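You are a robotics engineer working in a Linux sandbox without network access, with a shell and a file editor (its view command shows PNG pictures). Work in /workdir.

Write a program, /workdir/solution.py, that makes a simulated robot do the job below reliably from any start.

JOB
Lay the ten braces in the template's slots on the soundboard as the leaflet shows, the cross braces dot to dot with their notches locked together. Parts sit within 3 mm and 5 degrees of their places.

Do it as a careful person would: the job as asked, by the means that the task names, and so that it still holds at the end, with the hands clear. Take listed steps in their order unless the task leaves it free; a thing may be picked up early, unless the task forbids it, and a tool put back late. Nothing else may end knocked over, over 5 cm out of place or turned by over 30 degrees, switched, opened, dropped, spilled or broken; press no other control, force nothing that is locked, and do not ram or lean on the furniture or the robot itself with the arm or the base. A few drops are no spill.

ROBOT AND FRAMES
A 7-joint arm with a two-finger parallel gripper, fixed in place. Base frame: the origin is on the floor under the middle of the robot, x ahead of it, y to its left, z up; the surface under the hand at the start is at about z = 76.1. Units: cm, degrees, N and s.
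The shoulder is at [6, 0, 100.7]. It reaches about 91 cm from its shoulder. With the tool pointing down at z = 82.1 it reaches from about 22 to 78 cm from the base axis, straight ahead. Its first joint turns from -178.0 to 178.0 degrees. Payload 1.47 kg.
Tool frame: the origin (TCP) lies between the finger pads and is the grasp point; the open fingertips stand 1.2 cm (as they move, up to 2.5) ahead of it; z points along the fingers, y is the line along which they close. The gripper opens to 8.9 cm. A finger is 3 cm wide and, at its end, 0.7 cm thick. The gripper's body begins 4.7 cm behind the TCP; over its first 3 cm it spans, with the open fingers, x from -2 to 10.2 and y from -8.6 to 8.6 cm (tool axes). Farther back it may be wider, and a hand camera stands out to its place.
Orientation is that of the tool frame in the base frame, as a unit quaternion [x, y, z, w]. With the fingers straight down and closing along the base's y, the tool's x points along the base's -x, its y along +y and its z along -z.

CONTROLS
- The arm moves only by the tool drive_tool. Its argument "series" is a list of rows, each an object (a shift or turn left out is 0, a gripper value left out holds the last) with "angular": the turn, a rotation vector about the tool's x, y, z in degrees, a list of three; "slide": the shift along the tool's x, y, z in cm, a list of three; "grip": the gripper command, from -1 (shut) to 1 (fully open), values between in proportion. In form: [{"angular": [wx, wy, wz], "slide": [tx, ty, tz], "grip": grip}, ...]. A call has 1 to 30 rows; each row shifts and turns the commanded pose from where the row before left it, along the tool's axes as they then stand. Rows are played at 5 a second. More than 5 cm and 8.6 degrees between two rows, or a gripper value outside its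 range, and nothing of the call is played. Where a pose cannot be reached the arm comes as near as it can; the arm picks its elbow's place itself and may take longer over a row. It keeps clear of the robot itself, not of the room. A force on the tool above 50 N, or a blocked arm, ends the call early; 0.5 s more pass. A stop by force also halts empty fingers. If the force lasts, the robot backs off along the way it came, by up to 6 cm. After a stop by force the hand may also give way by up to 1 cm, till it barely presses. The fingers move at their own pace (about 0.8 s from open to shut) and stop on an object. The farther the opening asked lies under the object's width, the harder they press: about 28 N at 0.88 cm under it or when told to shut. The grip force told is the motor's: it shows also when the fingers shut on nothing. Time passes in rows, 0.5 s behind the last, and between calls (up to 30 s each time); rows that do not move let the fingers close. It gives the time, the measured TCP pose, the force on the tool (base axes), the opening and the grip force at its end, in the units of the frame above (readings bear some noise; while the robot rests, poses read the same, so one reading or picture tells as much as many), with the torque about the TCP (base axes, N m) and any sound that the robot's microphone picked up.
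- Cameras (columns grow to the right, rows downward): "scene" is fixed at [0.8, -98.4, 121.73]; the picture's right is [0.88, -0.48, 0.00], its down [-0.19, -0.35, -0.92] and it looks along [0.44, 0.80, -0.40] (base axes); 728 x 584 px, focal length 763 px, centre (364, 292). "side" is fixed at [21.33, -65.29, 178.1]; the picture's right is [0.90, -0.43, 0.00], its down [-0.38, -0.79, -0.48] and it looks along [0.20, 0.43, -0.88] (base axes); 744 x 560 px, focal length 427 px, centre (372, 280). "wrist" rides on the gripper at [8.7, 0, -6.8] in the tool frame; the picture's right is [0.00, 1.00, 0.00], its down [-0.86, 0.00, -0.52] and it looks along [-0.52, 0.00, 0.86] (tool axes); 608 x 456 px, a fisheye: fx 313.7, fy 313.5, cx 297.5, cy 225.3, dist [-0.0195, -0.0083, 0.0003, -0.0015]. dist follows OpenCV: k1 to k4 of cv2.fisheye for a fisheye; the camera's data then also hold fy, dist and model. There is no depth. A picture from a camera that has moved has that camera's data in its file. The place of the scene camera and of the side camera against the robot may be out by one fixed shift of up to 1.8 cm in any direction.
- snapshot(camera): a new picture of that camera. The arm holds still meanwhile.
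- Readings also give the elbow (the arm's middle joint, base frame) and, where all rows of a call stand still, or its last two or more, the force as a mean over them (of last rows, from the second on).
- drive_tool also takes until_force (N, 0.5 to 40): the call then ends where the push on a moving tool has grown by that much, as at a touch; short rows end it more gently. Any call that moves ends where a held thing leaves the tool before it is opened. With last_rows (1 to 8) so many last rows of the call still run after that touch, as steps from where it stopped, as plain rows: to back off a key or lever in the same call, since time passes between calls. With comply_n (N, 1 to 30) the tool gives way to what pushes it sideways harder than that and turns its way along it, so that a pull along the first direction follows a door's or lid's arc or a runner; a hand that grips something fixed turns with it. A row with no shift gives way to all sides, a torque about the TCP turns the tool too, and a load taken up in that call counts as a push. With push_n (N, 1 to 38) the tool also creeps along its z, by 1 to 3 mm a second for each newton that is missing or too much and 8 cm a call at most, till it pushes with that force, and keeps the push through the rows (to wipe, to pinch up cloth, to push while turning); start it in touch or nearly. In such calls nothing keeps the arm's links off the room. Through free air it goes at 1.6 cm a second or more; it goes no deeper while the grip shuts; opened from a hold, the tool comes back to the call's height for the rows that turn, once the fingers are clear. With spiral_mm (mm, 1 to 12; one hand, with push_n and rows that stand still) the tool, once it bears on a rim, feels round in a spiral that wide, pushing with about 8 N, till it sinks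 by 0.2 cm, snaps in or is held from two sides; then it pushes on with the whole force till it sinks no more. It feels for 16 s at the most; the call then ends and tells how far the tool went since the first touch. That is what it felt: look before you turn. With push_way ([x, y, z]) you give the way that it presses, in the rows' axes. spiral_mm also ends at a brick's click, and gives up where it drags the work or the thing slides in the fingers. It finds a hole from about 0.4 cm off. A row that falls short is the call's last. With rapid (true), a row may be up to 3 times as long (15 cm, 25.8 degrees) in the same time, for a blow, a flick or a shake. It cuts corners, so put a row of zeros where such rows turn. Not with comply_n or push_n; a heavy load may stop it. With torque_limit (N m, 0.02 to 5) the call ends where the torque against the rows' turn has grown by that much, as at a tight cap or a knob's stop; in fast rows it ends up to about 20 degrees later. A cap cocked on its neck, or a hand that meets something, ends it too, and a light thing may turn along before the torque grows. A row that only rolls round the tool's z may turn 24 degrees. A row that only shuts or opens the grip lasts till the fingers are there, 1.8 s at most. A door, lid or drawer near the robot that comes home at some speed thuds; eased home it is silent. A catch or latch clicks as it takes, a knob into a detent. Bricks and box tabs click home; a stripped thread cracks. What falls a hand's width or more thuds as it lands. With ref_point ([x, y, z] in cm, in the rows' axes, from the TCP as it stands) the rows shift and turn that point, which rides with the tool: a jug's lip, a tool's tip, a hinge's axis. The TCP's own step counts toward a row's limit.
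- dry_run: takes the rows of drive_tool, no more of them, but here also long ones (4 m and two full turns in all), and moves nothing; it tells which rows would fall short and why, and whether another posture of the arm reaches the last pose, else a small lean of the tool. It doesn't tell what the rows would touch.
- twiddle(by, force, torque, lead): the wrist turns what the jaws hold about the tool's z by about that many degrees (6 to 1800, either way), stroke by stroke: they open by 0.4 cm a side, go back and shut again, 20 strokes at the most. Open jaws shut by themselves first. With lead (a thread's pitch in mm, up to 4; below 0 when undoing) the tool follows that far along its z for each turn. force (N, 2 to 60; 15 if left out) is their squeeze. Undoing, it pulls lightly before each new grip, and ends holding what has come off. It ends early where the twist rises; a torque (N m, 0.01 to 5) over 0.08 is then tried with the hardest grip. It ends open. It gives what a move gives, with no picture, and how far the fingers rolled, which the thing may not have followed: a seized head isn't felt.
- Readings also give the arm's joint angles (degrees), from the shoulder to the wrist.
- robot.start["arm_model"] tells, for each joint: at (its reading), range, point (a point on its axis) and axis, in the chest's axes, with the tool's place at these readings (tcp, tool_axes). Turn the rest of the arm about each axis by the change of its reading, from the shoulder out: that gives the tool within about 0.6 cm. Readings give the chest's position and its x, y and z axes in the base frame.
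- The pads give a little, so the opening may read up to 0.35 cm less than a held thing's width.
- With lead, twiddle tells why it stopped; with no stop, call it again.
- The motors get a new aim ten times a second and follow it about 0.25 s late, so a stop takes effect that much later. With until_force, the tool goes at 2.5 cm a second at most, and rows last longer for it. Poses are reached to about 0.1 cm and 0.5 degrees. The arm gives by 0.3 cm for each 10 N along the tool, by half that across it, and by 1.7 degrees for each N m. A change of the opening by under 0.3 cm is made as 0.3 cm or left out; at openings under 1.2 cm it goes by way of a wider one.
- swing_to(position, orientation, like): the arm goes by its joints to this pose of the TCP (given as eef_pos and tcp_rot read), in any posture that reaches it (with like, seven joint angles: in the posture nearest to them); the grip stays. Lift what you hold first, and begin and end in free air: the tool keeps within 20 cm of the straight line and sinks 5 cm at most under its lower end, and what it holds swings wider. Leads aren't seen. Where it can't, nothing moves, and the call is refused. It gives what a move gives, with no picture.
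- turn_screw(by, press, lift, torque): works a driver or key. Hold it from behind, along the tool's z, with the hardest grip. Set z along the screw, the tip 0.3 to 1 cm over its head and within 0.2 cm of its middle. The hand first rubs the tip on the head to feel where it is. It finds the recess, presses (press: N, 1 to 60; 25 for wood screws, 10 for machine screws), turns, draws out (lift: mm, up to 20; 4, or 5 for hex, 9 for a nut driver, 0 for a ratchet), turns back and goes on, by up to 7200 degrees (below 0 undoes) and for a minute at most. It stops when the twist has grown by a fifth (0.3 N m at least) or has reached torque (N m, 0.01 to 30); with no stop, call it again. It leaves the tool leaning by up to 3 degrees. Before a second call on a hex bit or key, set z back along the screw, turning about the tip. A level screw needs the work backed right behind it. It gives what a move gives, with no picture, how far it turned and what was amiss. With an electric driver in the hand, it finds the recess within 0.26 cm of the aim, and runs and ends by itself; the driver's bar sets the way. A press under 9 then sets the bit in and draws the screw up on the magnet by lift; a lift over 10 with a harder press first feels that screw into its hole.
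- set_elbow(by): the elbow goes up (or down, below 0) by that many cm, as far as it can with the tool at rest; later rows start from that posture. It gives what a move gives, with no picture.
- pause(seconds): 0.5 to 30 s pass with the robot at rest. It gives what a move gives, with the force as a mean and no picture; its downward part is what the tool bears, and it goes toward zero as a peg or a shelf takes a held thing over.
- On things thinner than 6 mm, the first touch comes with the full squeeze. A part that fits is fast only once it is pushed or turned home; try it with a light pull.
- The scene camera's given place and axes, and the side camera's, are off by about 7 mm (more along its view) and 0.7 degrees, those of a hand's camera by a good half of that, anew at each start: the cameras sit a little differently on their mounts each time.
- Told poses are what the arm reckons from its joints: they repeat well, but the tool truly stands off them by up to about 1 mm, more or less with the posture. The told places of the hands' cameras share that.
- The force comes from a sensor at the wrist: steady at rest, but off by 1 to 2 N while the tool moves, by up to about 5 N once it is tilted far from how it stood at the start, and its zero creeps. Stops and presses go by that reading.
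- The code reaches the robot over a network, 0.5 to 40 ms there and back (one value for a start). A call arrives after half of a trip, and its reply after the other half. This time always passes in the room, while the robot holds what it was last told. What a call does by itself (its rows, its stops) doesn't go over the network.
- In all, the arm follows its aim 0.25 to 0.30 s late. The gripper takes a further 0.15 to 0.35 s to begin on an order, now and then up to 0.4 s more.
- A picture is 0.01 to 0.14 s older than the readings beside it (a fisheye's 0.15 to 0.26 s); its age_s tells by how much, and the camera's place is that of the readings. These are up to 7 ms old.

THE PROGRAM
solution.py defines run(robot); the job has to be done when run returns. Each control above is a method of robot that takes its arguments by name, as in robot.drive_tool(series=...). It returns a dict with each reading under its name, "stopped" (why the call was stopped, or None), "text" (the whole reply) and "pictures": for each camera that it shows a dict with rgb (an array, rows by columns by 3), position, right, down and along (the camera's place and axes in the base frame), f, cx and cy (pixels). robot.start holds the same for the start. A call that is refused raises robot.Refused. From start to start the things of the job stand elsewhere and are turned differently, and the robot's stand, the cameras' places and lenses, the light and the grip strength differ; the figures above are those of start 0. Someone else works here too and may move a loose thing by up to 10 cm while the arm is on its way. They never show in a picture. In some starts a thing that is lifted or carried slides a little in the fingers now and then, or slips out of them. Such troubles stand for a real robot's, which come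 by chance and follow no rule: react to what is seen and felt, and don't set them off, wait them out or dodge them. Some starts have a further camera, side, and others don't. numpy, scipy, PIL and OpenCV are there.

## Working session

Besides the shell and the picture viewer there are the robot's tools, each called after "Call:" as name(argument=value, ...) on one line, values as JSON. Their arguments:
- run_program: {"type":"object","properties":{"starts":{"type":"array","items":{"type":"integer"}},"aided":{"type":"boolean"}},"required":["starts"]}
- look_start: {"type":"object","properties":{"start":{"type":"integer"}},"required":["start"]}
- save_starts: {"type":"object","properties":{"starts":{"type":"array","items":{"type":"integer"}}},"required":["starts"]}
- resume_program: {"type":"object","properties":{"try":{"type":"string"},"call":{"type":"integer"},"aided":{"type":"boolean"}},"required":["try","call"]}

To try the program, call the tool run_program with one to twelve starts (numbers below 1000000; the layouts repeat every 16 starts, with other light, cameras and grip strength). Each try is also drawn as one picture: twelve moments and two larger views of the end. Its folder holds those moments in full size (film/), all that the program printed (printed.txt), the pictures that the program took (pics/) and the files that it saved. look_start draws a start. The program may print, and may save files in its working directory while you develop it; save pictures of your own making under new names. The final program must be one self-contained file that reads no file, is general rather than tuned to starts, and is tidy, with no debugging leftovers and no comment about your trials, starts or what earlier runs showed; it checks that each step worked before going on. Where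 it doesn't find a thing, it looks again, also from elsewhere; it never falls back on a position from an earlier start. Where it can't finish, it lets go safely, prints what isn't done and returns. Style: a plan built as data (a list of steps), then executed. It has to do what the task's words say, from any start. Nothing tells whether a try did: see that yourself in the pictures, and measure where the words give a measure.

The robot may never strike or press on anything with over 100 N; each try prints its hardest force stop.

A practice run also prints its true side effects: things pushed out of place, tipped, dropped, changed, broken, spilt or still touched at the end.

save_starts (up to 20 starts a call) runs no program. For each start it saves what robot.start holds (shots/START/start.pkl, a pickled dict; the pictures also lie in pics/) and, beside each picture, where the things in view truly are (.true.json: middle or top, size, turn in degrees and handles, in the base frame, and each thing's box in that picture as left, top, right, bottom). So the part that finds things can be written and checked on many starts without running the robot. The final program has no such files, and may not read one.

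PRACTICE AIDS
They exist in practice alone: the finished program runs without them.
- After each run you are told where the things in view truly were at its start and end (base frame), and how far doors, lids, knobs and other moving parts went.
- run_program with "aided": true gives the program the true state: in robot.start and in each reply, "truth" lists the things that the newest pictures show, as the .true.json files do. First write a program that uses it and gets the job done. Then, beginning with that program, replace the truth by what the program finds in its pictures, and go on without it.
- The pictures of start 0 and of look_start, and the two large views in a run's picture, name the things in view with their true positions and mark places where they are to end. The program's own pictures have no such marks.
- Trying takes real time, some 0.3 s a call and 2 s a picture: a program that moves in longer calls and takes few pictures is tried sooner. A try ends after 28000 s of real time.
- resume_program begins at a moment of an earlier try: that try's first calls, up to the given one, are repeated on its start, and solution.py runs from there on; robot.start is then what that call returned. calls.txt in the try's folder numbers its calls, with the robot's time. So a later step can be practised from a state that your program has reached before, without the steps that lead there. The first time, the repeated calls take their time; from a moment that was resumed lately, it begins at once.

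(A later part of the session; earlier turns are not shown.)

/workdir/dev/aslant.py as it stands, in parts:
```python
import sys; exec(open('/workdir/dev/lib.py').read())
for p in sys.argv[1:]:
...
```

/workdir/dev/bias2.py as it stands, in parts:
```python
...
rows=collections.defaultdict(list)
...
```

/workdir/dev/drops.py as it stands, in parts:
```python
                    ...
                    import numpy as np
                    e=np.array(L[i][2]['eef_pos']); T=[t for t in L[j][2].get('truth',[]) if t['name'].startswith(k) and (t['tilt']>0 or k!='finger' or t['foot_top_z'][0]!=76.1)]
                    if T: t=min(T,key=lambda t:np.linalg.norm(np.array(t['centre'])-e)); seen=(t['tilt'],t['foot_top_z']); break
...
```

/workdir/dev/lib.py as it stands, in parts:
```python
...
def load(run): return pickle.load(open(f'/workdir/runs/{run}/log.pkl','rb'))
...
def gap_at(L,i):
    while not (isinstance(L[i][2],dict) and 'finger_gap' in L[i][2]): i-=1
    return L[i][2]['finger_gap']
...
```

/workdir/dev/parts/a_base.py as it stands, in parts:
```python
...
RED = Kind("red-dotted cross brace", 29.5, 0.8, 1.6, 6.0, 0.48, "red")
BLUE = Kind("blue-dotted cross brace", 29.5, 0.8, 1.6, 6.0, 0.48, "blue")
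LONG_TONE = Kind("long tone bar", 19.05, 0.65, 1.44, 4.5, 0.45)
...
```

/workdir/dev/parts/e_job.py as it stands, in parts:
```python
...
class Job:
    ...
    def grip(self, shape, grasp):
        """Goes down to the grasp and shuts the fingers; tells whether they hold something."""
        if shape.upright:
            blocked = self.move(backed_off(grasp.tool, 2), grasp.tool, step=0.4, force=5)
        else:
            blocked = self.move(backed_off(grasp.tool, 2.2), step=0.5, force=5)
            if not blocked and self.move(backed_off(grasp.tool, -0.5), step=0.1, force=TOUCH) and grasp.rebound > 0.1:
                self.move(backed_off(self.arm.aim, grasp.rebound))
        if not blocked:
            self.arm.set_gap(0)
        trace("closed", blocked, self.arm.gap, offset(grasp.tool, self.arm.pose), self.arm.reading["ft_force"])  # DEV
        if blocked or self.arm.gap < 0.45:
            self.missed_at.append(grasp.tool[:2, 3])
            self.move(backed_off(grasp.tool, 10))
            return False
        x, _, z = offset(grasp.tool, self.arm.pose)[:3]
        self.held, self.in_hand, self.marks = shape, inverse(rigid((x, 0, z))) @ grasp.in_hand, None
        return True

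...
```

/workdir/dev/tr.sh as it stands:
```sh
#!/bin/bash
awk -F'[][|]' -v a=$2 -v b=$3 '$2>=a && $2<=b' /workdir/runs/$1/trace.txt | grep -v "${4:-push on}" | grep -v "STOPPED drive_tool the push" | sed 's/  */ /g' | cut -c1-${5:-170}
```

```bash
cd /workdir; cat > /tmp/q.py <<'E'
import sys
exec(open('/workdir/dev/lib.py').read())
run=sys.argv[1]; L=load(run)
for i in range(int(sys.argv[2]),int(sys.argv[3])+1):
    n,k,r=L[i]
    if not isinstance(r,dict): continue
    print(i,n,end=' ')
    if 'eef_pos' in r: print(r['eef_pos'],'gap',r['finger_gap'],'F',r['ft_force'],end=' ')
    for t in r.get('truth',[]):
        if any(t['name'].startswith(p) for p in sys.argv[4:]): print('|',t['name'][:4],t['centre'],t['yaw'],t.get('tilt'),t.get('foot_top_z'),end=' ')
    print()
    if 'push_n' in k: print('     ',r['text'][:400].replace('\n',' '))
E
cp /tmp/q.py dev/truths.py; python3 dev/truths.py 037_start54 40 77 red blue; dev/tr.sh 037_start54 135 280 "sightings\|grasp" 150 | head -60
```

```text
40 drive_tool [37.83, 38.94, 79.15] gap 0.8 F [0.5, -0.2, 0.7] | red- [37.8, 38.9, 76.9] 0.0 0 [76.1, 77.7] | blue [16.6, 67.0, 74.8] -133.0 0 [74.0, 75.6] 
41 drive_tool [37.83, 38.94, 79.14] gap 1.41 F [0.4, 0.0, 0.2] | red- [37.8, 38.9, 76.9] 0.0 0 [76.1, 77.7] | blue [16.6, 67.0, 74.8] -133.0 0 [74.0, 75.6] 
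42 drive_tool [37.84, 38.95, 81.0] gap 1.41 F [0.7, -0.1, 0.4] | red- [37.8, 38.9, 76.9] 0.0 0 [76.1, 77.7] | blue [16.6, 67.0, 74.8] -133.0 0 [74.0, 75.6] 
43 drive_tool [37.88, 38.93, 84.17] gap 1.41 F [0.3, -0.3, 0.4] | red- [37.8, 38.9, 76.9] 0.0 0 [76.1, 77.7] | blue [16.6, 67.0, 74.8] -133.0 0 [74.0, 75.6] 
44 snapshot | red- [37.8, 38.9, 76.9] 0.0 0 [76.1, 77.7] | blue [16.6, 67.0, 74.8] -133.0 0 [74.0, 75.6] 
45 swing_to [16.79, 67.0, 87.1] gap 1.41 F [0.5, -0.1, 0.1] | red- [37.8, 38.9, 76.9] 0.0 0 [76.1, 77.7] | blue [16.6, 67.0, 74.8] -133.0 0 [74.0, 75.6] 
46 pause [16.78, 66.99, 87.09] gap 1.41 F [0.3, -0.2, 0.0] | red- [37.8, 38.9, 76.9] 0.0 0 [76.1, 77.7] | blue [16.6, 67.0, 74.8] -133.0 0 [74.0, 75.6] 
47 drive_tool [16.65, 66.96, 87.07] gap 3.4 F [0.4, -0.2, 0.5] | red- [37.8, 38.9, 76.9] 0.0 0 [76.1, 77.7] | blue [16.6, 67.0, 74.8] -133.0 0 [74.0, 75.6] 
48 snapshot | red- [37.8, 38.9, 76.9] 0.0 0 [76.1, 77.7] | blue [16.6, 67.0, 74.8] -133.0 0 [74.0, 75.6] 
49 swing_to [16.6, 66.91, 87.06] gap 3.4 F [0.7, 0.0, 0.4] | red- [37.8, 38.9, 76.9] 0.0 0 [76.1, 77.7] | blue [16.6, 67.0, 74.8] -133.0 0 [74.0, 75.6] 
50 pause [16.57, 66.9, 87.04] gap 3.4 F [0.6, -0.1, 0.5] | red- [37.8, 38.9, 76.9] 0.0 0 [76.1, 77.7] | blue [16.6, 67.0, 74.8] -133.0 0 [74.0, 75.6] 
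51 drive_tool [16.57, 66.9, 87.04] gap 1.89 F [0.3, -0.3, 0.6] | red- [37.8, 38.9, 76.9] 0.0 0 [76.1, 77.7] | blue [16.6, 67.0, 74.8] -133.0 0 [74.0, 75.6] 
52 drive_tool [16.57, 66.92, 79.55] gap 1.89 F [0.2, -0.1, 0.6] | red- [37.8, 38.9, 76.9] 0.0 0 [76.1, 77.7] | blue [16.6, 67.0, 74.8] -133.0 0 [74.0, 75.6] 
53 snapshot | red- [37.8, 38.9, 76.9] 0.0 0 [76.1, 77.7] | blue [16.6, 67.0, 74.8] -133.0 0 [74.0, 75.6] 
54 drive_tool [16.62, 67.05, 77.09] gap 1.89 F [0.2, -0.2, 0.5] | red- [37.8, 38.9, 76.9] 0.0 0 [76.1, 77.7] | blue [16.6, 67.0, 74.8] -133.0 0 [74.0, 75.6] 
55 drive_tool [16.62, 67.05, 77.09] gap 0.8 F [0.5, -0.3, 0.5] | red- [37.8, 38.9, 76.9] 0.0 0 [76.1, 77.7] | blue [16.6, 67.0, 74.8] -133.0 0 [74.0, 75.6] 
56 snapshot | red- [37.8, 38.9, 76.9] 0.0 0 [76.1, 77.7] | blue [16.6, 67.0, 74.8] -133.0 0 [74.0, 75.6] 
57 drive_tool [16.61, 67.03, 78.04] gap 0.8 F [0.4, 0.0, 0.3] | red- [37.8, 38.9, 76.9] 0.0 0 [76.1, 77.7] | blue [16.6, 67.0, 75.8] -133.0 0 [75.0, 76.6] 
58 drive_tool [16.58, 67.06, 82.23] gap 0.8 F [0.3, -0.4, 0.5] | red- [37.8, 38.9, 76.9] 0.0 0 [76.1, 77.7] | blue [16.6, 67.0, 79.9] -133.0 0 [79.1, 80.7] 
59 drive_tool [34.82, 54.74, 82.4] gap 0.8 F [0.2, 0.0, 0.2] | red- [37.8, 38.9, 76.9] 0.0 0 [76.1, 77.7] | blue [34.8, 54.7, 80.0] 42.0 0 [79.2, 80.8] 
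60 drive_tool [43.28, 42.11, 82.1] gap 0.8 F [0.3, -0.3, 0.1] | red- [37.8, 38.9, 76.9] 0.0 0 [76.1, 77.7] | blue [43.3, 42.1, 79.5] -90.0 1 [78.5, 80.4] 
61 pause [43.28, 42.12, 82.11] gap 0.8 F [0.1, -0.2, 0.0] | red- [37.8, 38.9, 76.9] 0.0 0 [76.1, 77.7] | blue [43.3, 42.1, 79.5] -90.0 1 [78.6, 80.4] 
62 snapshot | red- [37.8, 38.9, 76.9] 0.0 0 [76.1, 77.7] | blue [43.3, 42.1, 79.5] -90.0 1 [78.6, 80.4] 
63 drive_tool [41.08, 42.03, 82.09] gap 0.8 F [0.2, 0.1, 0.1] | red- [37.8, 38.9, 76.9] 0.0 0 [76.1, 77.7] | blue [41.1, 42.0, 79.5] -90.0 1 [78.5, 80.4] 
64 drive_tool [41.06, 42.12, 81.08] gap 0.8 F [0.2, -0.1, 0.5] | red- [37.8, 38.9, 76.9] 0.0 0 [76.1, 77.7] | blue [41.0, 42.1, 78.5] -90.0 1 [77.5, 79.4] 
65 snapshot | red- [37.8, 38.9, 76.9] 0.0 0 [76.1, 77.7] | blue [41.0, 42.1, 78.5] -90.0 1 [77.5, 79.4] 
66 drive_tool [41.09, 42.04, 80.23] gap 0.8 F [0.4, 0.0, 0.7] | red- [37.8, 38.9, 76.9] 0.0 1 [76.1, 77.7] | blue [41.1, 42.0, 77.6] -90.0 1 [76.7, 78.6] 
67 drive_tool [40.94, 42.25, 79.96] gap 0.8 F [0.7, 0.2, 1.3] | red- [37.7, 39.2, 76.9] 0.0 40 [76.0, 77.8] | blue [41.0, 42.2, 77.3] -90.0 1 [76.3, 78.4] 
      time_s: 117.7 eef_pos: [40.94, 42.25, 79.96] tcp_rot: [-0.706, 0.708, -0.004, 0.004] ft_force: [0.7, 0.2, 1.3] mean force: [0.55, 0.62, 4.8] wrist_torque: [0.05, 0.03, 0.02] finger_gap: 0.8 finger_force: 27.6 joint angles: [100.5, 45.5, -58.6, 106.8, 46.8, 55.5, 110.9] elbow: [6.22, 23.2, 119.31] joints allow a turn about the tool's z of: [70.0, -350.0] the tool went since the first touch: [-0.17,
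68 swing_to [40.96, 42.26, 79.96] gap 0.8 F [1.2, -0.1, 0.8] | red- [37.7, 39.2, 76.9] 0.0 40 [76.0, 77.8] | blue [41.0, 42.2, 77.3] -90.0 1 [76.2, 78.4] 
69 drive_tool [41.08, 42.28, 79.88] gap 0.92 F [2.7, 2.6, 5.8] | red- [37.8, 39.2, 76.9] 0.0 41 [76.0, 77.8] | blue [41.1, 42.2, 77.3] -89.0 2 [76.1, 78.5] 
      time_s: 135.7 eef_pos: [41.08, 42.28, 79.88] tcp_rot: [0.724, -0.689, -0.004, 0.0] ft_force: [2.7, 2.6, 5.8] mean force: [0.25, -0.69, 4.86] wrist_torque: [0.16, -0.04, -0.86] finger_gap: 0.92 finger_force: 27.7 joint angles: [95.6, 41.4, -52.4, 106.8, 41.6, 53.1, 110.6] elbow: [7.99, 22.09, 120.6] joints allow a turn about the tool's z of: [80.0, -350.0] the tool went since the first touch: [0.11
70 swing_to [41.05, 42.3, 79.87] gap 0.8 F [-0.2, 0.6, 0.8] | red- [37.8, 39.2, 76.9] 0.0 41 [76.0, 77.8] | blue [41.0, 42.2, 77.3] -90.0 2 [76.1, 78.5] 
71 drive_tool [41.03, 42.29, 79.88] gap 0.8 F [0.1, 1.1, 1.0] | red- [37.8, 39.2, 76.9] 0.0 40 [76.0, 77.8] | blue [41.0, 42.2, 77.3] -90.0 1 [76.3, 78.4] 
      time_s: 141.1 eef_pos: [41.03, 42.29, 79.88] tcp_rot: [-0.707, 0.708, 0.002, 0.005] ft_force: [0.1, 1.1, 1.0] mean force: [-0.72, -0.23, 4.82] wrist_torque: [0.03, -0.01, 0.02] finger_gap: 0.8 finger_force: 28.3 joint angles: [95.0, 40.1, -51.0, 107.6, 40.2, 51.4, 114.3] elbow: [8.19, 21.71, 120.99] joints allow a turn about the tool's z of: [70.0, -350.0] the tool went since the first touch: [-0.
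72 swing_to [41.04, 42.29, 79.89] gap 0.8 F [0.3, 0.2, 0.9] | red- [37.8, 39.2, 76.9] 0.0 40 [76.0, 77.8] | blue [41.0, 42.2, 77.3] -90.0 2 [76.1, 78.6] 
73 drive_tool [41.04, 42.28, 79.88] gap 1.41 F [0.1, -0.1, 0.3] | red- [37.8, 39.2, 76.9] 0.0 40 [76.0, 77.8] | blue [41.0, 42.2, 77.3] -90.0 2 [76.1, 78.5] 
74 drive_tool [41.0, 42.27, 81.68] gap 1.41 F [0.1, -0.2, 0.2] | red- [37.8, 39.2, 76.9] 0.0 40 [76.0, 77.8] | blue [41.0, 42.2, 77.3] -90.0 2 [76.1, 78.5] 
75 drive_tool [41.05, 42.26, 84.86] gap 1.41 F [0.0, -0.2, -0.1] | red- [37.8, 39.2, 76.9] 0.0 40 [76.0, 77.8] | blue [41.0, 42.2, 77.3] -90.0 2 [76.1, 78.5] 
76 snapshot | red- [37.8, 39.2, 76.9] 0.0 40 [76.0, 77.8] | blue [41.0, 42.2, 77.3] -90.0 2 [76.1, 78.5] 
77 drive_tool [41.05, 42.26, 84.85] gap 8.88 F [0.4, 0.0, 0.2] | red- [37.8, 39.2, 76.9] 0.0 40 [76.0, 77.8] | blue [41.0, 42.2, 77.3] -90.0 2 [76.1, 78.5] 
[147|33] fallen [52.61 39.1 76.767] [23.069 39.111 76.782]
[155|33] closed None 1.32 [ 0.029 -0.224 -0.466 0. 0.374 -0.252] [1.9, 4.7, 0.3]
[157|33] STOPPED drive_tool stopped in row 3: the held thing left the tool; the commanded pose is now the measured one
[157|33] TROUBLE Trouble('it slipped out of the fingers') 
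[157|33] ===== red-dotted cross brace 271.9
[170|37] fallen [52.667 39.099 76.793] [23.185 39.134 76.904]
[178|37] closed None 1.32 [-0.017 -0.243 -0.391 -0.344 0.216 -0.068] [1.0, 3.1, 0.3]
[179|37] STOPPED drive_tool stopped in row 5: the held thing left the tool; the commanded pose is now the measured one
[179|37] TROUBLE Trouble('it slipped out of the fingers') 
[179|37] ===== red-dotted cross brace 303.4
[193|41] fallen [52.716 39.043 76.889] [23.033 39.052 76.82 ]
[201|41] closed None 1.01 [ 0.023 -0.393 -0.805 0.459 0.324 -0.362] [-0.2, 4.0, 5.5]
[202|41] STOPPED drive_tool stopped in row 5: the held thing left the tool; the commanded pose is now the measured one
[202|41] TROUBLE Trouble('it slipped out of the fingers') 
[202|41] ===== red-dotted cross brace 336.6
[203|41] STOPPED drive_tool stopped in row 1: the force on the tool passed its limit at 50 N (the readings are from after the stop); the commanded pos
[204|41] STOPPED swing_to the force on the tool passed its limit at 50 N (the readings are from after the stop); the commanded pose is now the measure
[204|41] TROUBLE Trouble('the arm was stopped on its way: the force on the tool passed its limit at 50 N (the readings are from after the stop); the c
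[204|41] ===== red-dotted cross brace 337.8
[218|45] fallen [52.749 39.124 76.77 ] [23.151 39.164 76.859]
[226|45] closed None 1.36 [ 0.001 -0.176 -0.436 -0.115 0.173 -0.078] [1.5, 3.3, 0.3]
[228|45] STOPPED drive_tool stopped in row 4: the held thing left the tool; the commanded pose is now the measured one
[228|45] TROUBLE Trouble('it slipped out of the fingers') 
[228|45] ===== red-dotted cross brace 371.5
[241|49] fallen [52.659 39.092 76.794] [23.112 39.131 76.856]
[249|49] closed None 1.36 [-0.032 -0.198 -0.405 -0.115 0.12 -0.191] [1.2, 3.7, 0.5]
[251|49] STOPPED drive_tool stopped in row 4: the held thing left the tool; the commanded pose is now the measured one
[251|49] TROUBLE Trouble('it slipped out of the fingers') 
[251|49] ===== red-dotted cross brace 402.8
[264|53] fallen [52.564 39.096 76.84 ] [23.124 39.113 76.861]
[272|53] closed None 1.32 [-0.006 -0.215 -0.399 -0.115 -0.072 -0.034] [1.3, 3.8, 0.5]
[274|53] STOPPED drive_tool stopped in row 4: the held thing left the tool; the commanded pose is now the measured one
[274|53] TROUBLE Trouble('it slipped out of the fingers') 
[274|53] TROUBLE Trouble('the red-dotted cross brace could not be laid') 
[275|53] END real 669 cpu 36
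```

```bash
cd /workdir; grep -h -A4 "DOWN blue" runs/0[12]*_start*/trace.txt runs/03*_start*/trace.txt | grep -E "DOWN blue|spiral" | sed 's/  */ /g' | awk '/DOWN/{printf "\n%s", $0; next}{printf " || %s", $0}' | sed 's/blue-dotted cross brace//; s/\[[0-9]*|[0-9]*\]//g' | grep spiral | cut -c1-260; echo; grep -h "DOWN blue" runs/02[7-9]_start*/trace.txt runs/03*_start*/trace.txt | wc -l
```

```text
 DOWN  0 [-0.003 -0.072 0.632 -0.081 -0.081 -0.003] [0.1, 0.7, -0.3] ||  spiral [ 0.121 -0.096 -0.048 0.729 0.728 -0.732] [5.1, 7.2, 0.0]
 DOWN  0 [ 0.077 -0.018 0.321 0.043 0.106 0.014] [-0.2, -0.1, -0.3] ||  spiral [-0.046 -0.081 -0.06 0.81 0.162 0.163] [0.9, -0.4, 0.0]
 DOWN  0 [-0.042 -0.019 0.231 -0.406 0.405 -0.076] [-0.2, 0.3, 0.7] ||  spiral [ 0.045 -0.028 0.201 0.323 0.649 -0.481] [0.0, 0.0, 0.4] ||  spiral [-0.088 0.006 0.201 0.403 1.054 -0.967] [-0.1, -3.8, 6.8]
 DOWN  0 [ 0.049 -0.001 1.359 0.161 0.325 -0.642] [0.2, -0.3, 0.2] ||  spiral [ 0.118 0.01 0.559 -0.001 0.163 -0.318] [-0.2, -0.1, 0.6] ||  spiral [-0.122 0.06 0.569 -0.001 0.163 -0.318] [-0.5, -0.3, 0.0]
 DOWN  0 [ 0.101 0.089 0.652 0.324 0.648 -0.309] [-0.1, -0.2, 1.1] ||  spiral [ 0.166 0.026 0.542 0.081 0.729 -0.877] [-1.4, 2.5, 5.1] ||  spiral [ 0.181 0.07 0.552 0.324 0.648 -2.983] [-0.1, 4.2, 4.0]
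 DOWN  0 [ 0.128 0.044 0.533 0.081 0.405 -0.392] [-0.2, 0.1, 0.9] ||  spiral [ 0.109 -0.033 0.424 -0.405 0.567 0.257] [3.0, -1.9, 4.9] ||  spiral [-0.115 0.029 0.275 -1.621 0.647 0.095] [-1.9, 0.8, 4.9]
 DOWN  0 [ 0.12 -0.039 0.561 -0.243 0.243 0.118] [0.0, -0.1, 0.7] ||  spiral [ 0.134 -0.046 0.521 0.162 0. -0.611] [1.6, 0.1, 3.9] ||  spiral [ 0.108 0.055 0.511 -0.001 0.81 -0.935] [-0.9, 1.4, 4.7]
 DOWN  0 [ 0.106 0.069 0.492 0.081 -0.243 -0.287] [-0.2, -1.9, 0.8] ||  spiral [ 0.119 -0.018 0.502 -0.568 0.404 -2.394] [-0.9, -0.9, 5.3] ||  spiral [ 0.097 -0.026 0.502 -0.891 0.08 -1.584] [-0.1, -0.3, 3.8]
 DOWN  0 [-0.019 0.048 1.362 -0.081 0.081 0.053] [-0.7, 0.1, 0.2] ||  spiral [ 0.123 -0.004 0.502 0.404 0.405 -0.028] [1.6, 1.7, 4.9] ||  spiral [ 0.104 0.042 0.492 0.08 0.729 -3.673] [-0.2, 4.2, 4.5]
 DOWN  0 [ 0.065 0.096 1.262 0.243 0.081 -0.271] [-0.3, -0.1, 0.2] ||  spiral [ 0.087 -0.054 0.382 0.243 0.406 0.377] [3.2, 2.2, 4.8] ||  spiral [ 0.085 0.097 0.372 -0.081 0.081 1.188] [-0.5, 0.8, 1.4]
 DOWN  0 [ 0.069 0.037 0.582 -0.001 0.486 -0.168] [-0.2, 0.0, 0.7] ||  spiral [ 0.112 0.101 0.492 0.08 0.243 -0.816] [-0.1, -2.3, 3.5] ||  spiral [ 0.136 -0.073 0.482 0. -0.162 -1.303] [-0.2, -0.4, 2.2]
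 DOWN  0 [ 0.165 0.002 0.482 0.323 0.325 -0.005] [-0.3, -1.0, 0.7] ||  spiral [ 0.114 0.104 0.482 -0.001 0.162 -1.787] [-1.5, -0.8, 4.2] ||  spiral [ 0.094 0.205 0.462 -0.163 0.162 -1.705] [-3.1, -5.7, 6.6]
 DOWN  0 [ 0.124 0.022 0.522 0.081 0.243 -0.337] [-0.4, -0.3, 0.8] ||  spiral [ 0.078 -0.016 0.462 0.486 0.001 0.474] [3.4, -3.5, 5.8] ||  spiral [ 0.069 -0.011 0.413 -0.325 0.324 -0.661] [-0.6, -0.9, 1.5]
 DOWN  0 [ 0.069 0.036 0.473 0.161 0.486 -0.175] [-0.2, -0.5, 1.1] ||  spiral [ 0.096 -0.03 0.404 0.242 0.892 0.15 ] [2.6, 1.2, 4.2] ||  spiral [ 0.061 0.076 0.353 -0.891 -0.245 -0.175] [-1.6, -0.8, 7.1]
 DOWN  0 [-0.028 -0.039 0.242 0.193 0.168 0.092] [0.3, 0.1, 0.5] ||  spiral [-0.066 -0.045 0.223 -1.041 0.182 -0.843] [-0.2, -0.6, 1.3] ||  spiral [ 0.068 0.02 0.243 -0.767 -0.055 -0.63 ] [-0.7, 7.0, -1.5]
 DOWN  0 [ 0.088 -0.047 0.34 0.212 -0.087 0.137] [1.2, 0.5, -0.3] ||  spiral [-0.046 -0.073 0.18 0.255 0.019 -0.524] [0.7, -4.4, 6.5] ||  spiral [ 0.075 -0.045 0.141 -0.267 0.854 -2.481] [1.8, -3.0, 8.1]
 DOWN  0 [-0.002 -0.001 0.442 -0.106 0.044 -0.082] [-0.1, -0.3, 0.5] ||  spiral [ 0.049 -0.158 -0.027 -0.018 0.255 0.024] [1.2, -0.7, -0.3]
 DOWN  0 [ 0.027 -0.063 0.252 -0.168 0.193 0.219] [0.3, -0.1, 0.4] ||  spiral [ 0.035 -0.06 0.272 -0.106 0.044 0.07 ] [-0.1, -0.3, 1.2]
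 DOWN  0 [-0.007 -0.085 0.162 0.024 0.361 -0.099] [0.0, -0.1, 1.1] ||  spiral [-0.198 -0.142 0.141 0.038 -0.511 -0.311] [-1.7, -2.1, 1.9]
 DOWN  0 [-0.074 -0.052 0.615 0.081 -0.243 0.058] [0.2, -0.1, -0.3] ||  spiral [ 0.008 -0.072 -0.085 0.081 0.243 -0.104] [0.4, 0.3, 1.1]
 DOWN  0 [-0.012 -0.05 0.632 0.026 0.361 -0.098] [0.1, 0.1, -0.1] ||  spiral [ 0.03 -0.134 -0.028 0.044 0.106 0.052] [0.3, 0.4, 0.2]
 DOWN  0 [ 0.089 -0.064 0.603 -0.212 0.087 -0.313] [-0.1, 0.5, 0.0] ||  spiral [-0.067 -0.143 -0.057 0.019 -0.255 0.198] [-0.5, 0.1, 0.1]
 DOWN  0 [ 0.002 -0.012 0.213 0.08 0.567 -0.207] [-0.7, -0.2, -0.3] ||  spiral [ 0.101 -0.082 0.193 0.081 0.243 -0.045] [-1.0, 0.4, -0.7] ||  spiral [ 0.105 -0.046 0.173 -0.162 -0. 0.036] [-1.3, 0.6, -0.4]
 DOWN  0 [ 0.033 0.017 0.382 -0.162 -0. 0.21 ] [-0.6, 0.2, -0.2] ||  spiral [-0.072 -0.009 0.292 0.081 0.081 0.291] [-0.2, 0.4, -0.7] ||  spiral [-0.025 -0.002 -0.047 -0.324 0.486 0.048] [-3.6, 1.0, 2.1]
 DOWN  0 [ 0.019 0. 0.431 -0. -0. 0.178] [0.2, -0.2, 0.6] ||  spiral [-0.032 -0.172 -0.028 -0.044 -0.106 -0.228] [0.3, -0.7, 0.4]
 DOWN  0 [ 0.03 -0.038 0.631 0.237 0.274 0.026] [0.2, 0.4, 0.6] ||  spiral [-0.117 -0.134 0.071 0.299 0.125 0.238] [-0.1, 0.1, 0.7]
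 DOWN  0 [ 0.025 0.017 0.422 0. -0.162 0.039] [-0.6, 0.3, 0.2] ||  spiral [ 0.123 -0.128 -0.008 0.081 0.405 0.039] [-0.3, 0.7, -0.2]
 DOWN  0 [ 0.031 -0.091 0.232 0.044 0.106 0.185] [-0.3, -0.3, 0.8] ||  spiral [-0.023 -0.111 0.031 0.442 -0.43 0.141] [1.3, -1.7, 2.2]
 DOWN  0 [-0.047 -0.045 0.631 0.23 -0.343 0.413] [0.0, 0.4, -0.3] ||  spiral [ 0.022 -0.127 -0.029 0.168 -0.193 -0.098] [0.5, -0.1, 0.1]
 DOWN  0 [ 0.007 -0.063 0.651 -0.044 -0.106 -0.003] [0.0, 0.2, -0.2] ||  spiral [ 0.04 -0.08 -0.009 0.168 -0.193 -0.003] [-0.6, 0.3, 1.2]
 DOWN  0 [ 0.102 -0.026 1.042 -0. 0.162 -0.01 ] [0.4, 0.0, 0.7] ||  spiral [-0.095 -0.151 0.772 0.081 -0.243 -0.172] [1.2, -0.1, 0.8] ||  spiral [-0.149 -0.084 0.683 -0.324 -0. -0.01 ] [-0.2, 0.6, 0.8]
 DOWN  0 [-0.041 -0.073 0.382 0.175 0.424 0.075] [0.2, 0.1, -0.2] ||  spiral [-0.098 -0.039 0.362 0.15 0.062 -0.075] [0.1, 0.2, 0.5] ||  spiral [ 0.028 -0.137 0.402 0.423 -0.175 -0.075] [0.7, -0.3, 0.5] ||  spiral [-0.011 -0.134 0.373 0.219 0.529 -0.075] [0.1,
 DOWN  0 [ 0.003 -0.073 0.233 0.088 0.212 -0.272] [-0.2, 0.1, 0.7] ||  spiral [ 0.039 -0.132 0.213 -0.194 -0.168 0.089] [0.2, 0.4, 0.6] ||  spiral [ 0.071 -0.016 0.142 -0.026 -0.362 -0.017] [0.0, 1.4, 1.1]

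42
```

```bash
cd /workdir; python3 dev/truths.py 037_start54 128 135 red | cut -c1-170; python3 dev/truths.py 037_start54 176 180 red | cut -c1-170;  python3 dev/truths.py 037_start54 198 207 red | cut -c1-170; cat dev/bias2.py
```

```text
128 drive_tool [37.88, 39.08, 82.79] gap 2.73 F [0.2, 0.0, 0.8] | red- [37.8, 39.2, 76.9] 0.0 40 [76.0, 77.8] 
129 drive_tool [37.85, 39.1, 80.93] gap 2.73 F [0.6, -0.3, 0.8] | red- [37.8, 39.2, 76.9] 0.0 40 [76.0, 77.8] 
130 drive_tool [37.84, 39.13, 79.05] gap 2.73 F [0.1, -0.2, 0.6] | red- [37.8, 39.2, 76.9] 0.0 40 [76.0, 77.8] 
131 drive_tool [37.86, 39.14, 79.18] gap 2.73 F [0.2, -0.5, 0.5] | red- [37.8, 39.2, 76.9] 0.0 40 [76.0, 77.8] 
132 drive_tool [37.83, 39.3, 79.14] gap 1.36 F [1.2, 3.7, 0.3] | red- [37.8, 39.2, 76.9] 0.0 38 [76.0, 77.8] 
133 drive_tool [37.81, 39.43, 79.5] gap 1.07 F [4.6, 10.9, -14.9] | red- [37.8, 39.2, 76.9] 0.0 37 [76.0, 77.8] 
134 drive_tool [37.91, 39.16, 82.66] gap 0.0 F [0.2, -0.2, 0.7] | red- [37.8, 39.2, 76.9] 0.0 38 [76.0, 77.8] 
135 swing_to [35.73, 36.81, 99.68] gap 0.0 F [0.5, -0.3, 0.8] | red- [37.8, 39.2, 76.9] 0.0 38 [76.0, 77.8] 
176 drive_tool [37.92, 39.15, 79.07] gap 2.65 F [0.0, -0.7, 0.9] | red- [37.8, 39.2, 76.9] 0.0 38 [76.0, 77.8] 
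177 drive_tool [37.94, 39.13, 79.16] gap 2.65 F [0.2, -0.3, 0.5] | red- [37.8, 39.2, 76.9] 0.0 38 [76.0, 77.8] 
178 drive_tool [37.92, 39.36, 79.18] gap 1.32 F [1.0, 3.1, 0.3] | red- [37.8, 39.2, 76.9] 0.0 38 [76.0, 77.8] 
179 drive_tool [37.85, 39.05, 80.06] gap 0.0 F [-0.2, -0.4, -0.2] | red- [37.8, 39.2, 76.9] 0.0 73 [76.3, 77.5] 
180 drive_tool [37.85, 39.0, 81.29] gap 0.0 F [0.2, -0.8, 0.6] | red- [37.8, 39.2, 76.9] 0.0 61 [76.1, 77.6] 
198 drive_tool [37.8, 39.04, 81.04] gap 2.73 F [0.2, -0.6, 0.2] | red- [37.8, 39.2, 76.9] 0.0 61 [76.1, 77.6] 
199 drive_tool [37.88, 39.1, 79.07] gap 2.73 F [0.3, -0.8, 0.8] | red- [37.8, 39.2, 76.9] 0.0 61 [76.1, 77.6] 
200 drive_tool [37.87, 39.08, 79.15] gap 2.73 F [0.1, -0.6, 0.5] | red- [37.8, 39.2, 76.9] 0.0 61 [76.1, 77.6] 
201 drive_tool [37.89, 39.44, 79.6] gap 1.01 F [-0.2, 4.0, 5.5] | red- [37.8, 39.2, 76.9] 0.0 38 [76.0, 77.8] 
202 drive_tool [37.94, 38.88, 80.43] gap 0.0 F [0.4, 0.0, 1.6] | red- [37.8, 39.2, 76.9] 0.0 39 [76.0, 77.8] 
203 drive_tool [37.71, 38.76, 80.1] gap 0.0 F [-4.6, -14.7, 14.5] | red- [37.8, 39.2, 76.9] 0.0 36 [76.0, 77.8] 
204 swing_to [37.67, 38.78, 80.19] gap 0.0 F [-5.1, -11.4, 15.2] | red- [37.8, 39.2, 77.0] 0.0 34 [76.1, 77.8] 
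205 drive_tool [37.72, 38.64, 81.32] gap 0.0 F [0.2, -0.6, 0.7] | red- [37.8, 39.2, 76.9] 0.0 40 [76.0, 77.8] 
206 swing_to [35.73, 36.78, 99.7] gap 0.0 F [0.5, -0.7, 0.5] | red- [37.8, 39.2, 76.9] 0.0 40 [76.0, 77.8] 
207 pause [35.75, 36.79, 99.7] gap 0.0 F [0.4, -0.4, 0.5] | red- [37.8, 39.2, 76.9] 0.0 40 [76.0, 77.8] 
import re,glob,sys,pickle,numpy as np,collections
from scipy.spatial.transform import Rotation
np.set_printoptions(suppress=True,linewidth=200,precision=3)
def vec(l): return np.array([float(x) for x in l.split('[')[2].split(']')[0].split()])
rows=collections.defaultdict(list)
for p in sys.argv[1:]:
    for d in sorted(glob.glob(f'/workdir/runs/{p}_start*')):
        try: L=pickle.load(open(d+'/log.pkl','rb'))
        except Exception: continue
        def pose(j):
            while not isinstance(L[j][2],dict) or 'eef_pos' not in L[j][2]: j-=1
            return np.array(L[j][2]['eef_pos']),Rotation.from_quat(L[j][2]['tcp_rot'])
        cur=None
        for l in open(d+'/trace.txt'):
            m=re.match(r'\[(\d+)\|',l)
            if not m: continue
            i=int(m.group(1))
            if '] held' in l: h=vec(l); slid=False
            if ' slid [' in l: slid=True
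            if 'hover error' in l: e=vec(l); ph=pose(i)
            if '] DOWN' in l or 'spiral [' in l:
                pp=pose(i); dd=ph[1].inv().apply(pp[0]-ph[0])*[1,-1,-1]; yaw=-(ph[1].inv()*pp[1]).as_rotvec(degrees=True)[2]
                r=[e[0]+dd[0],e[1]+dd[1],vec(l)[2],e[5]+yaw]
                if '] DOWN' in l: k=l.split()[2]; cur=dict(run=d[-11:],hover=e[[0,1,5]],down=r,end=r,held=h[[0,1,5]],slid=slid,seen=None); rows[k].append(cur)
                else: cur['end']=r
            if '] seated' in l and cur: cur['seen']=vec(l)[[0,1,5]]
pickle.dump(dict(rows),open('/tmp/rows.pkl','wb'))
for k,R in rows.items():
    R=[r for r in R if not r['slid']]
    ok=[r for r in R if r['down'][2]<0.15]; no=[r for r in R if r['down'][2]>=0.15]; sp=[r for r in no if r['end'][2]<0.15]
    f=lambda X,key:(f"{np.mean([np.array(r[key])[[0,1,-1]] for r in X],0)}±{np.std([np.array(r[key])[[0,1,-1]] for r in X],0)}" if X else '-')
    print(f'{k:11s} {len(ok)}/{len(R)} ok',f(ok,'down'),'blocked',f(no,'down'),'spiral end',f(sp,'end'))
```

```bash
cd /workdir; ls runs | cut -c1-3 | uniq -c | tail -16 | tr '\n' ';'; python3 dev/bias2.py 024 025 026 027 028 033 037; python3 - <<'E'
import pickle,numpy as np
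np.set_printoptions(suppress=True,precision=3,linewidth=200)
R=pickle.load(open('/tmp/rows.pkl','rb'))
for k in R:
  if k.startswith('blue'):
    for r in sorted(R[k],key=lambda r:r['down'][2]): print(r['run'],'hover',r['hover'].round(2),'down',np.round(r['down'],2),'end',np.round(r['end'],2) if r['end'] is not r['down'] else '', 'seen',r['seen'] if r['seen'] is None else r['seen'].round(2),'S'*r['slid'])
E
```

```text
      2 022;      2 023;      8 024;      1 025;      1 026;     12 027;      8 028;      1 029;      1 030;      4 031;      6 032;      6 033;      3 034;      4 035;      4 036;     12 037;red-dotted  39/46 ok [0.023 0.02  0.004]±[0.028 0.029 0.125] blocked [ 0.03   0.014 -0.053]±[0.061 0.038 0.134] spiral end [-0.105 -0.009 -0.128]±[0.087 0.046 0.235]
blue-dotted 26/54 ok [-0.017  0.01  -0.008]±[0.034 0.027 0.132] blocked [-0.003  0.018 -0.011]±[0.057 0.037 0.185] spiral end [-0.002 -0.05  -0.225]±[0.096 0.043 0.724]
long        37/42 ok [0.013 0.003 0.02 ]±[0.048 0.034 0.145] blocked [0.022 0.024 0.099]±[0.063 0.025 0.114] spiral end [ 0.087 -0.025 -0.397]±[0.06  0.044 0.961]
short       20/27 ok [ 0.033  0.014 -0.008]±[0.044 0.027 0.149] blocked [ 0.007  0.025 -0.068]±[0.043 0.045 0.177] spiral end [-0.104  0.019  0.046]±[0.045 0.033 0.487]
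finger      98/156 ok [0.    0.004 0.032]±[0.044 0.035 0.153] blocked [0.045 0.003 0.035]±[0.044 0.037 0.144] spiral end [-0.108  0.017 -0.035]±[0.097 0.053 0.346]
wide        36/38 ok [ 0.016 -0.002  0.002]±[0.05  0.031 0.132] blocked [ 0.034 -0.006 -0.12 ]±[0.011 0.018 0.101] spiral end [-0.077  0.055 -0.473]±[0. 0. 0.]
narrow      17/34 ok [ 0.006  0.014 -0.111]±[0.057 0.028 0.15 ] blocked [ 0.031  0.002 -0.08 ]±[0.032 0.04  0.195] spiral end [-0.047  0.04  -0.148]±[0.097 0.035 0.663]
028_start36 hover [-0.03  0.02  0.04] down [-0.05  0.02 -0.04  0.04] end  seen [-0.02  0.02  0.04] 
024_start16 hover [0.02 0.   0.17] down [ 0.02  0.   -0.03  0.13] end  seen [ 0.01  0.01 -0.01] 
027_start20 hover [-0.   -0.02  0.14] down [-0.   -0.   -0.03 -0.02] end  seen [-0.02  0.01  0.  ] 
027_start24 hover [-0.02  0.03  0.02] down [-0.03  0.02 -0.03 -0.09] end  seen [-0.03  0.03 -0.11] 
027_start31 hover [ 0.05 -0.02 -0.01] down [ 0.02 -0.   -0.03 -0.01] end  seen [0.   0.02 0.03] 
028_start41 hover [-0.06 -0.   -0.25] down [-0.07 -0.02 -0.03 -0.25] end  seen [-0.03 -0.01 -0.19] 
037_start58 hover [-0.01 -0.04  0.04] down [-0.03 -0.02 -0.03  0.04] end  seen [-0.    0.01 -0.1 ] 
037_start59 hover [0.06 0.02 0.18] down [ 0.   -0.01 -0.02  0.18] end  seen [0.03 0.01 0.03] 
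027_start19 hover [0.03 0.01 0.01] down [-0.01  0.06 -0.02  0.01] end  seen [-0.05  0.08  0.  ] 
024_start21 hover [ 0.01 -0.01 -0.02] down [-0.01  0.02 -0.02 -0.02] end  seen [ 0.    0.02 -0.07] 
027_start25 hover [-0.01  0.02  0.04] down [-0.01  0.01 -0.02 -0.12] end  seen [ 0.03 -0.02 -0.06] 
027_start29 hover [-0.02  0.    0.06] down [-0.02  0.03 -0.02  0.06] end  seen [ 0.    0.05 -0.04] 
037_start52 hover [ 0.02 -0.01  0.14] down [ 0.03  0.01 -0.01  0.14] end  seen [ 0.02 -0.02  0.09] 
028_start38 hover [-0.03 -0.   -0.24] down [-0.01  0.04 -0.01 -0.24] end  seen [-0.03  0.01 -0.17] 
037_start51 hover [0.01 0.02 0.03] down [-0.03  0.04 -0.01  0.03] end  seen [-0.01  0.05 -0.11] 
024_start22 hover [ 0.04  0.02 -0.05] down [ 0.03  0.06 -0.01 -0.05] end  seen [ 0.03  0.02 -0.03] 
027_start30 hover [-0.03 -0.01  0.15] down [-0.03 -0.02 -0.01  0.15] end  seen [-0.05  0.01  0.1 ] 
033_start33 hover [-0.01  0.04 -0.06] down [-0.05 -0.   -0.01  0.02] end  seen [-0.    0.04 -0.12] S
037_start50 hover [-0.06 -0.02  0.18] down [-0.03 -0.05 -0.   -0.34] end  seen [-0.02  0.03 -0.25] 
027_start28 hover [-0.01 -0.    0.17] down [-0.07 -0.03  0.    0.17] end  seen [-0.08 -0.   -0.  ] 
033_start44 hover [-0.   -0.05 -0.08] down [-0.03 -0.01  0.   -0.18] end  seen [-0.07 -0.   -0.18] 
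024_start18 hover [-0.02  0.    0.04] down [-0.09  0.05  0.02 -0.06] end  seen [-0.11 -0.    0.13] 
028_start34 hover [-0.    0.02 -0.  ] down [ 0.    0.04  0.02 -0.  ] end  seen [-0.01  0.08 -0.02] 
028_start46 hover [ 0.01 -0.04  0.  ] down [0.02 0.02 0.02 0.  ] end  seen [-0.01  0.04 -0.03] 
033_start38 hover [-0.03 -0.    0.19] down [-0.04  0.02  0.05  0.03] end  seen [-0.03  0.03  0.09] 
037_start57 hover [-0.03  0.06  0.04] down [0.05 0.   0.1  0.04] end  seen [ 0.04  0.04 -0.04] 
037_start49 hover [-0.06  0.01  0.14] down [-0.05 -0.01  0.11  0.14] end  seen [-0.06  0.05 -0.08] 
027_start26 hover [ 0.02 -0.01 -0.07] down [0.02 0.01 0.16 0.03] end [-0.22 -0.05  0.14 -0.18] seen [-0.16 -0.03  0.  ] 
024_start20 hover [ 0.    0.   -0.02] down [-0.09  0.01  0.23  0.06] end [-0.1  -0.01  0.2  -0.82] seen None 
033_start47 hover [-0.   -0.01  0.09] down [0.01 0.01 0.23 0.24] end [-0.08 -0.03  0.03  0.19] seen [-0.05 -0.04 -0.03] S
037_start56 hover [ 0.05 -0.05  0.19] down [ 0.   -0.04  0.23 -0.17] end [0.04 0.02 0.14 0.08] seen [ 0.07  0.   -0.08] 
024_start23 hover [-0.04 -0.02 -0.02] down [-0.1  -0.    0.24  0.08] end [-0.02  0.11  0.24 -0.64] seen None 
027_start23 hover [-0.05 -0.04  0.19] down [-0.05  0.01  0.25  0.19] end [-0.05  0.01  0.27  0.04] seen [-0.03 -0.02 -0.14] 
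024_start19 hover [-0.    0.01 -0.03] down [ 0.09  0.    0.32 -0.03] end [-0.03 -0.11 -0.06  0.12] seen [-0.04 -0.06 -0.03] 
024_start23 hover [ 0.09 -0.03  0.36] down [-0.01  0.01  0.34  0.14] end [ 0.04  0.04  0.14 -2.47] seen [-0.    0.03 -0.23] 
037_start55 hover [-0.02 -0.08  0.19] down [ 0.   -0.04  0.38  0.09] end [ 0.04 -0.1   0.37 -0.06] seen [ 0.03 -0.04 -0.  ] 
033_start41 hover [-0.03  0.02  0.14] down [-0.04  0.05  0.42  0.14] end [ 0.09 -0.1  -0.01  0.14] seen [ 0.06 -0.05 -0.03] 
027_start16 hover [ 0.02  0.06 -0.05] down [-0.04  0.1   0.44 -0.05] end [ 0.03 -0.06 -0.03  0.06] seen [ 0.05 -0.08 -0.08] 
024_start20 hover [ 0.01  0.01 -0.02] down [ 0.01  0.04  0.47 -0.02] end [-0.04  0.14  0.35 -0.02] seen None 
024_start20 hover [ 0.03 -0.01  0.15] down [ 0.11 -0.01  0.48  0.15] end [ 0.03  0.22  0.46 -1.56] seen None 
024_start20 hover [ 0.   -0.01 -0.17] down [ 0.02  0.07  0.49 -0.17] end [ 0.03  0.03  0.5  -1.47] seen None 
024_start20 hover [-0.03 -0.01 -0.17] down [ 0.06  0.02  0.52 -0.17] end [ 0.01  0.01  0.41 -0.5 ] seen None 
024_start20 hover [ 0.05 -0.06 -0.3 ] down [ 0.07  0.03  0.53 -0.3 ] end [-0.16  0.11  0.28  0.18] seen None 
024_start20 hover [0.03 0.06 0.27] down [ 0.07 -0.02  0.56  0.27] end [ 0.09  0.06  0.51 -0.78] seen None 
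024_start20 hover [-0.    0.01 -0.11] down [-0.01  0.05  0.58 -0.11] end [ 0.02 -0.06  0.48 -1.24] seen None 
028_start37 hover [ 0.02  0.05 -0.3 ] down [-0.01  0.02  0.6  -0.3 ] end [-0.19 -0.07 -0.06  0.21] seen [-0.16 -0.03 -0.1 ] 
027_start27 hover [0.02 0.01 0.23] down [-0.1  -0.01  0.62  0.23] end [ 0.01 -0.03 -0.08  0.07] seen [-0.01  0.02  0.03] 
033_start37 hover [ 0.02  0.03 -0.06] down [-0.08  0.03  0.63  0.09] end [-0.24 -0.07  0.07  0.3 ] seen [-0.17 -0.01 -0.08] S
037_start48 hover [-0.03  0.03 -0.12] down [-0.04  0.02  0.63  0.39] end [ 0.04 -0.05 -0.03 -0.12] seen [ 0.04 -0.   -0.04] 
024_start17 hover [-0.04 -0.01 -0.04] down [-0.05 -0.02  0.63 -0.04] end [ 0.12 -0.08 -0.05 -0.77] seen [ 0.05 -0.05 -0.09] 
028_start32 hover [0.06 0.02 0.04] down [-0.01  0.    0.63  0.04] end [ 0.03 -0.08 -0.03  0.19] seen [ 0.02 -0.05  0.  ] 
037_start53 hover [-0.02  0.03 -0.03] down [ 0.    0.    0.65 -0.03] end [ 0.03 -0.03 -0.01 -0.03] seen [-0.   -0.03  0.08] 
024_start20 hover [-0.01 -0.02 -0.18] down [ 0.05  0.06  0.65 -0.18] end [ 0.13  0.04  0.55 -2.85] seen None 
037_start54 hover [ 0.    0.03 -0.07] down [ 0.08  0.06  1.04 -0.07] end [-0.17  0.01  0.7  -0.23] seen [-0.23 -0.   -0.18] 
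024_start20 hover [ 0.04  0.07 -0.18] down [-0.01  0.09  1.26 -0.18] end [0.01 0.1  0.37 1.28] seen None 
024_start20 hover [-0.01 -0.03 -0.44] down [-0.04 -0.05  1.36 -0.44] end [-0.22  0.01  0.57 -0.11] seen None 
024_start20 hover [-0.02  0.03  0.12] down [-0.07  0.05  1.36  0.12] end [ 0.09  0.03  0.49 -3.6 ] seen None 
```

```bash
cd /workdir; python3 dev/bias2.py 020 021 022 023 024 025 026 027 028 029 030 031 032 033 037 >/dev/null; python3 - <<'E'
import pickle,numpy as np
np.set_printoptions(suppress=True,precision=3,linewidth=200)
R=pickle.load(open('/tmp/rows.pkl','rb'))
red={}
for r in R['red-dotted']:
    if r['seen'] is not None: red[r['run']]=r
seen=set()
for r in sorted(R['blue-dotted'],key=lambda r:r['down'][2]):
    if r['run'] not in red or r['run']=='024_start20' : continue
    q=red[r['run']]['seen']; d=r['down']; e=r['end']
    ylat=d[1]+np.radians(d[3])*3.25
    print(r['run'],f"h {d[2]:5.2f}  dx {d[0]+q[1]+np.radians(q[2])*3.25:5.2f} dy {ylat-q[0]:5.2f}   red x {q[0]:5.2f} y {q[1]:5.2f} ends {d[1]+np.radians(d[3])*14.5:5.2f} {d[1]-np.radians(d[3])*14.5:5.2f}", f"-> h {e[2]:5.2f} dx {e[0]+q[1]:5.2f} dy {e[1]-q[0]:5.2f}" if e is not d else '')
E
```

```text
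028_start36 h -0.04  dx -0.03 dy -0.02   red x  0.04 y  0.01 ends  0.03  0.01 
024_start16 h -0.03  dx  0.07 dy -0.03   red x  0.04 y  0.05 ends  0.03 -0.03 
027_start20 h -0.03  dx  0.01 dy  0.01   red x -0.02 y  0.02 ends -0.01  0.00 
027_start24 h -0.03  dx  0.03 dy  0.04   red x -0.03 y  0.06 ends -0.00  0.04 
027_start31 h -0.03  dx  0.03 dy -0.05   red x  0.05 y  0.01 ends -0.01  0.00 
028_start41 h -0.03  dx -0.02 dy -0.09   red x  0.05 y  0.05 ends -0.09  0.04 
037_start58 h -0.03  dx  0.03 dy -0.06   red x  0.05 y  0.06 ends -0.01 -0.03 
037_start59 h -0.02  dx -0.01 dy -0.03   red x  0.03 y -0.00 ends  0.04 -0.06 
027_start19 h -0.02  dx  0.02 dy  0.08   red x -0.02 y  0.04 ends  0.06  0.05 
024_start21 h -0.02  dx  0.02 dy -0.02   red x  0.03 y  0.02 ends  0.01  0.02 
027_start25 h -0.02  dx -0.02 dy -0.02   red x  0.02 y  0.00 ends -0.02  0.04 
027_start29 h -0.02  dx  0.03 dy  0.04   red x -0.01 y  0.06 ends  0.05  0.02 
037_start52 h -0.01  dx  0.08 dy  0.01   red x  0.01 y  0.05 ends  0.04 -0.03 
028_start38 h -0.01  dx  0.03 dy  0.01   red x  0.02 y  0.05 ends -0.02  0.10 
032_start47 h -0.01  dx -0.03 dy -0.01   red x  0.02 y -0.00 ends  0.04 -0.03 
037_start51 h -0.01  dx  0.00 dy  0.05   red x -0.01 y  0.04 ends  0.05  0.03 
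024_start22 h -0.01  dx  0.02 dy  0.20   red x -0.14 y -0.00 ends  0.05  0.07 
027_start30 h -0.01  dx  0.02 dy -0.02   red x  0.01 y  0.05 ends  0.02 -0.06 
033_start33 h -0.01  dx -0.09 dy  0.15   red x -0.15 y -0.03 ends  0.00 -0.01 
037_start50 h -0.00  dx -0.06 dy  0.06   red x -0.13 y -0.02 ends -0.13  0.04 
032_start38 h -0.00  dx  0.01 dy -0.01   red x  0.02 y  0.03 ends  0.01  0.00 
027_start28 h  0.00  dx -0.04 dy -0.02   red x  0.01 y  0.02 ends  0.02 -0.07 
033_start44 h  0.00  dx -0.04 dy -0.06   red x  0.05 y  0.00 ends -0.05  0.04 
024_start18 h  0.02  dx -0.13 dy  0.04   red x  0.01 y -0.03 ends  0.04  0.07 
028_start34 h  0.02  dx  0.01 dy  0.09   red x -0.05 y  0.01 ends  0.04  0.04 
028_start46 h  0.02  dx  0.01 dy  0.02   red x  0.01 y -0.00 ends  0.02  0.02 
033_start38 h  0.05  dx -0.01 dy -0.02   red x  0.04 y  0.02 ends  0.02  0.01 
037_start57 h  0.10  dx  0.12 dy -0.01   red x  0.02 y  0.07 ends  0.01 -0.01 
037_start49 h  0.11  dx -0.03 dy -0.00   red x  0.01 y  0.03 ends  0.03 -0.04 
027_start26 h  0.16  dx  0.01 dy -0.01   red x  0.01 y -0.00 ends  0.02 -0.00 -> h  0.14 dx -0.22 dy -0.06
032_start33 h  0.21  dx  0.02 dy  0.01   red x -0.01 y  0.04 ends -0.05  0.07 -> h  0.17 dx  0.09 dy -0.00
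033_start47 h  0.23  dx  0.03 dy  0.02   red x  0.00 y  0.03 ends  0.07 -0.05 -> h  0.03 dx -0.05 dy -0.04
037_start56 h  0.23  dx  0.03 dy -0.10   red x  0.05 y  0.04 ends -0.09  0.00 -> h  0.14 dx  0.07 dy -0.03
024_start23 h  0.24  dx -0.14 dy  0.07   red x -0.07 y -0.03 ends  0.02 -0.02 -> h  0.24 dx -0.05 dy  0.18
027_start23 h  0.25  dx -0.05 dy  0.02   red x -0.00 y  0.02 ends  0.05 -0.04 -> h  0.27 dx -0.04 dy  0.01
024_start19 h  0.32  dx  0.09 dy -0.03   red x  0.03 y  0.01 ends -0.01  0.01 -> h -0.06 dx -0.02 dy -0.13
024_start23 h  0.34  dx -0.05 dy  0.09   red x -0.07 y -0.03 ends  0.05 -0.02 -> h  0.14 dx  0.00 dy  0.11
032_start41 h  0.38  dx -0.00 dy  0.04   red x  0.03 y  0.01 ends  0.11  0.01 -> h -0.05 dx -0.03 dy  0.02
037_start55 h  0.38  dx -0.00 dy -0.07   red x  0.04 y -0.00 ends -0.02 -0.06 -> h  0.37 dx  0.04 dy -0.14
033_start41 h  0.42  dx -0.01 dy  0.01   red x  0.05 y  0.03 ends  0.09  0.02 -> h -0.01 dx  0.12 dy -0.15
032_start47 h  0.43  dx -0.05 dy  0.07   red x  0.02 y -0.00 ends  0.13  0.04 -> h -0.03 dx -0.09 dy -0.11
027_start16 h  0.44  dx -0.04 dy  0.06   red x  0.04 y  0.01 ends  0.09  0.11 -> h -0.03 dx  0.03 dy -0.10
028_start37 h  0.60  dx -0.04 dy  0.16   red x -0.16 y -0.01 ends -0.06  0.10 -> h -0.06 dx -0.20 dy  0.09
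027_start27 h  0.61  dx -0.13 dy  0.12   red x -0.12 y -0.03 ends  0.05 -0.07 -> h -0.09 dx -0.02 dy  0.09
033_start37 h  0.63  dx -0.12 dy  0.13   red x -0.10 y -0.04 ends  0.05  0.00 -> h  0.07 dx -0.28 dy  0.03
037_start48 h  0.63  dx -0.04 dy  0.12   red x -0.08 y  0.01 ends  0.12 -0.08 -> h -0.03 dx  0.04 dy  0.03
024_start17 h  0.63  dx -0.02 dy -0.05   red x  0.04 y  0.03 ends -0.03 -0.00 -> h -0.05 dx  0.16 dy -0.12
028_start32 h  0.63  dx -0.03 dy -0.04   red x  0.04 y -0.01 ends  0.01 -0.01 -> h -0.03 dx  0.02 dy -0.13
037_start53 h  0.65  dx  0.03 dy -0.05   red x  0.05 y  0.03 ends -0.01  0.01 -> h -0.01 dx  0.06 dy -0.07
037_start54 h  1.04  dx  0.10 dy  0.01   red x  0.04 y  0.02 ends  0.04  0.07 -> h  0.70 dx -0.14 dy -0.03
```

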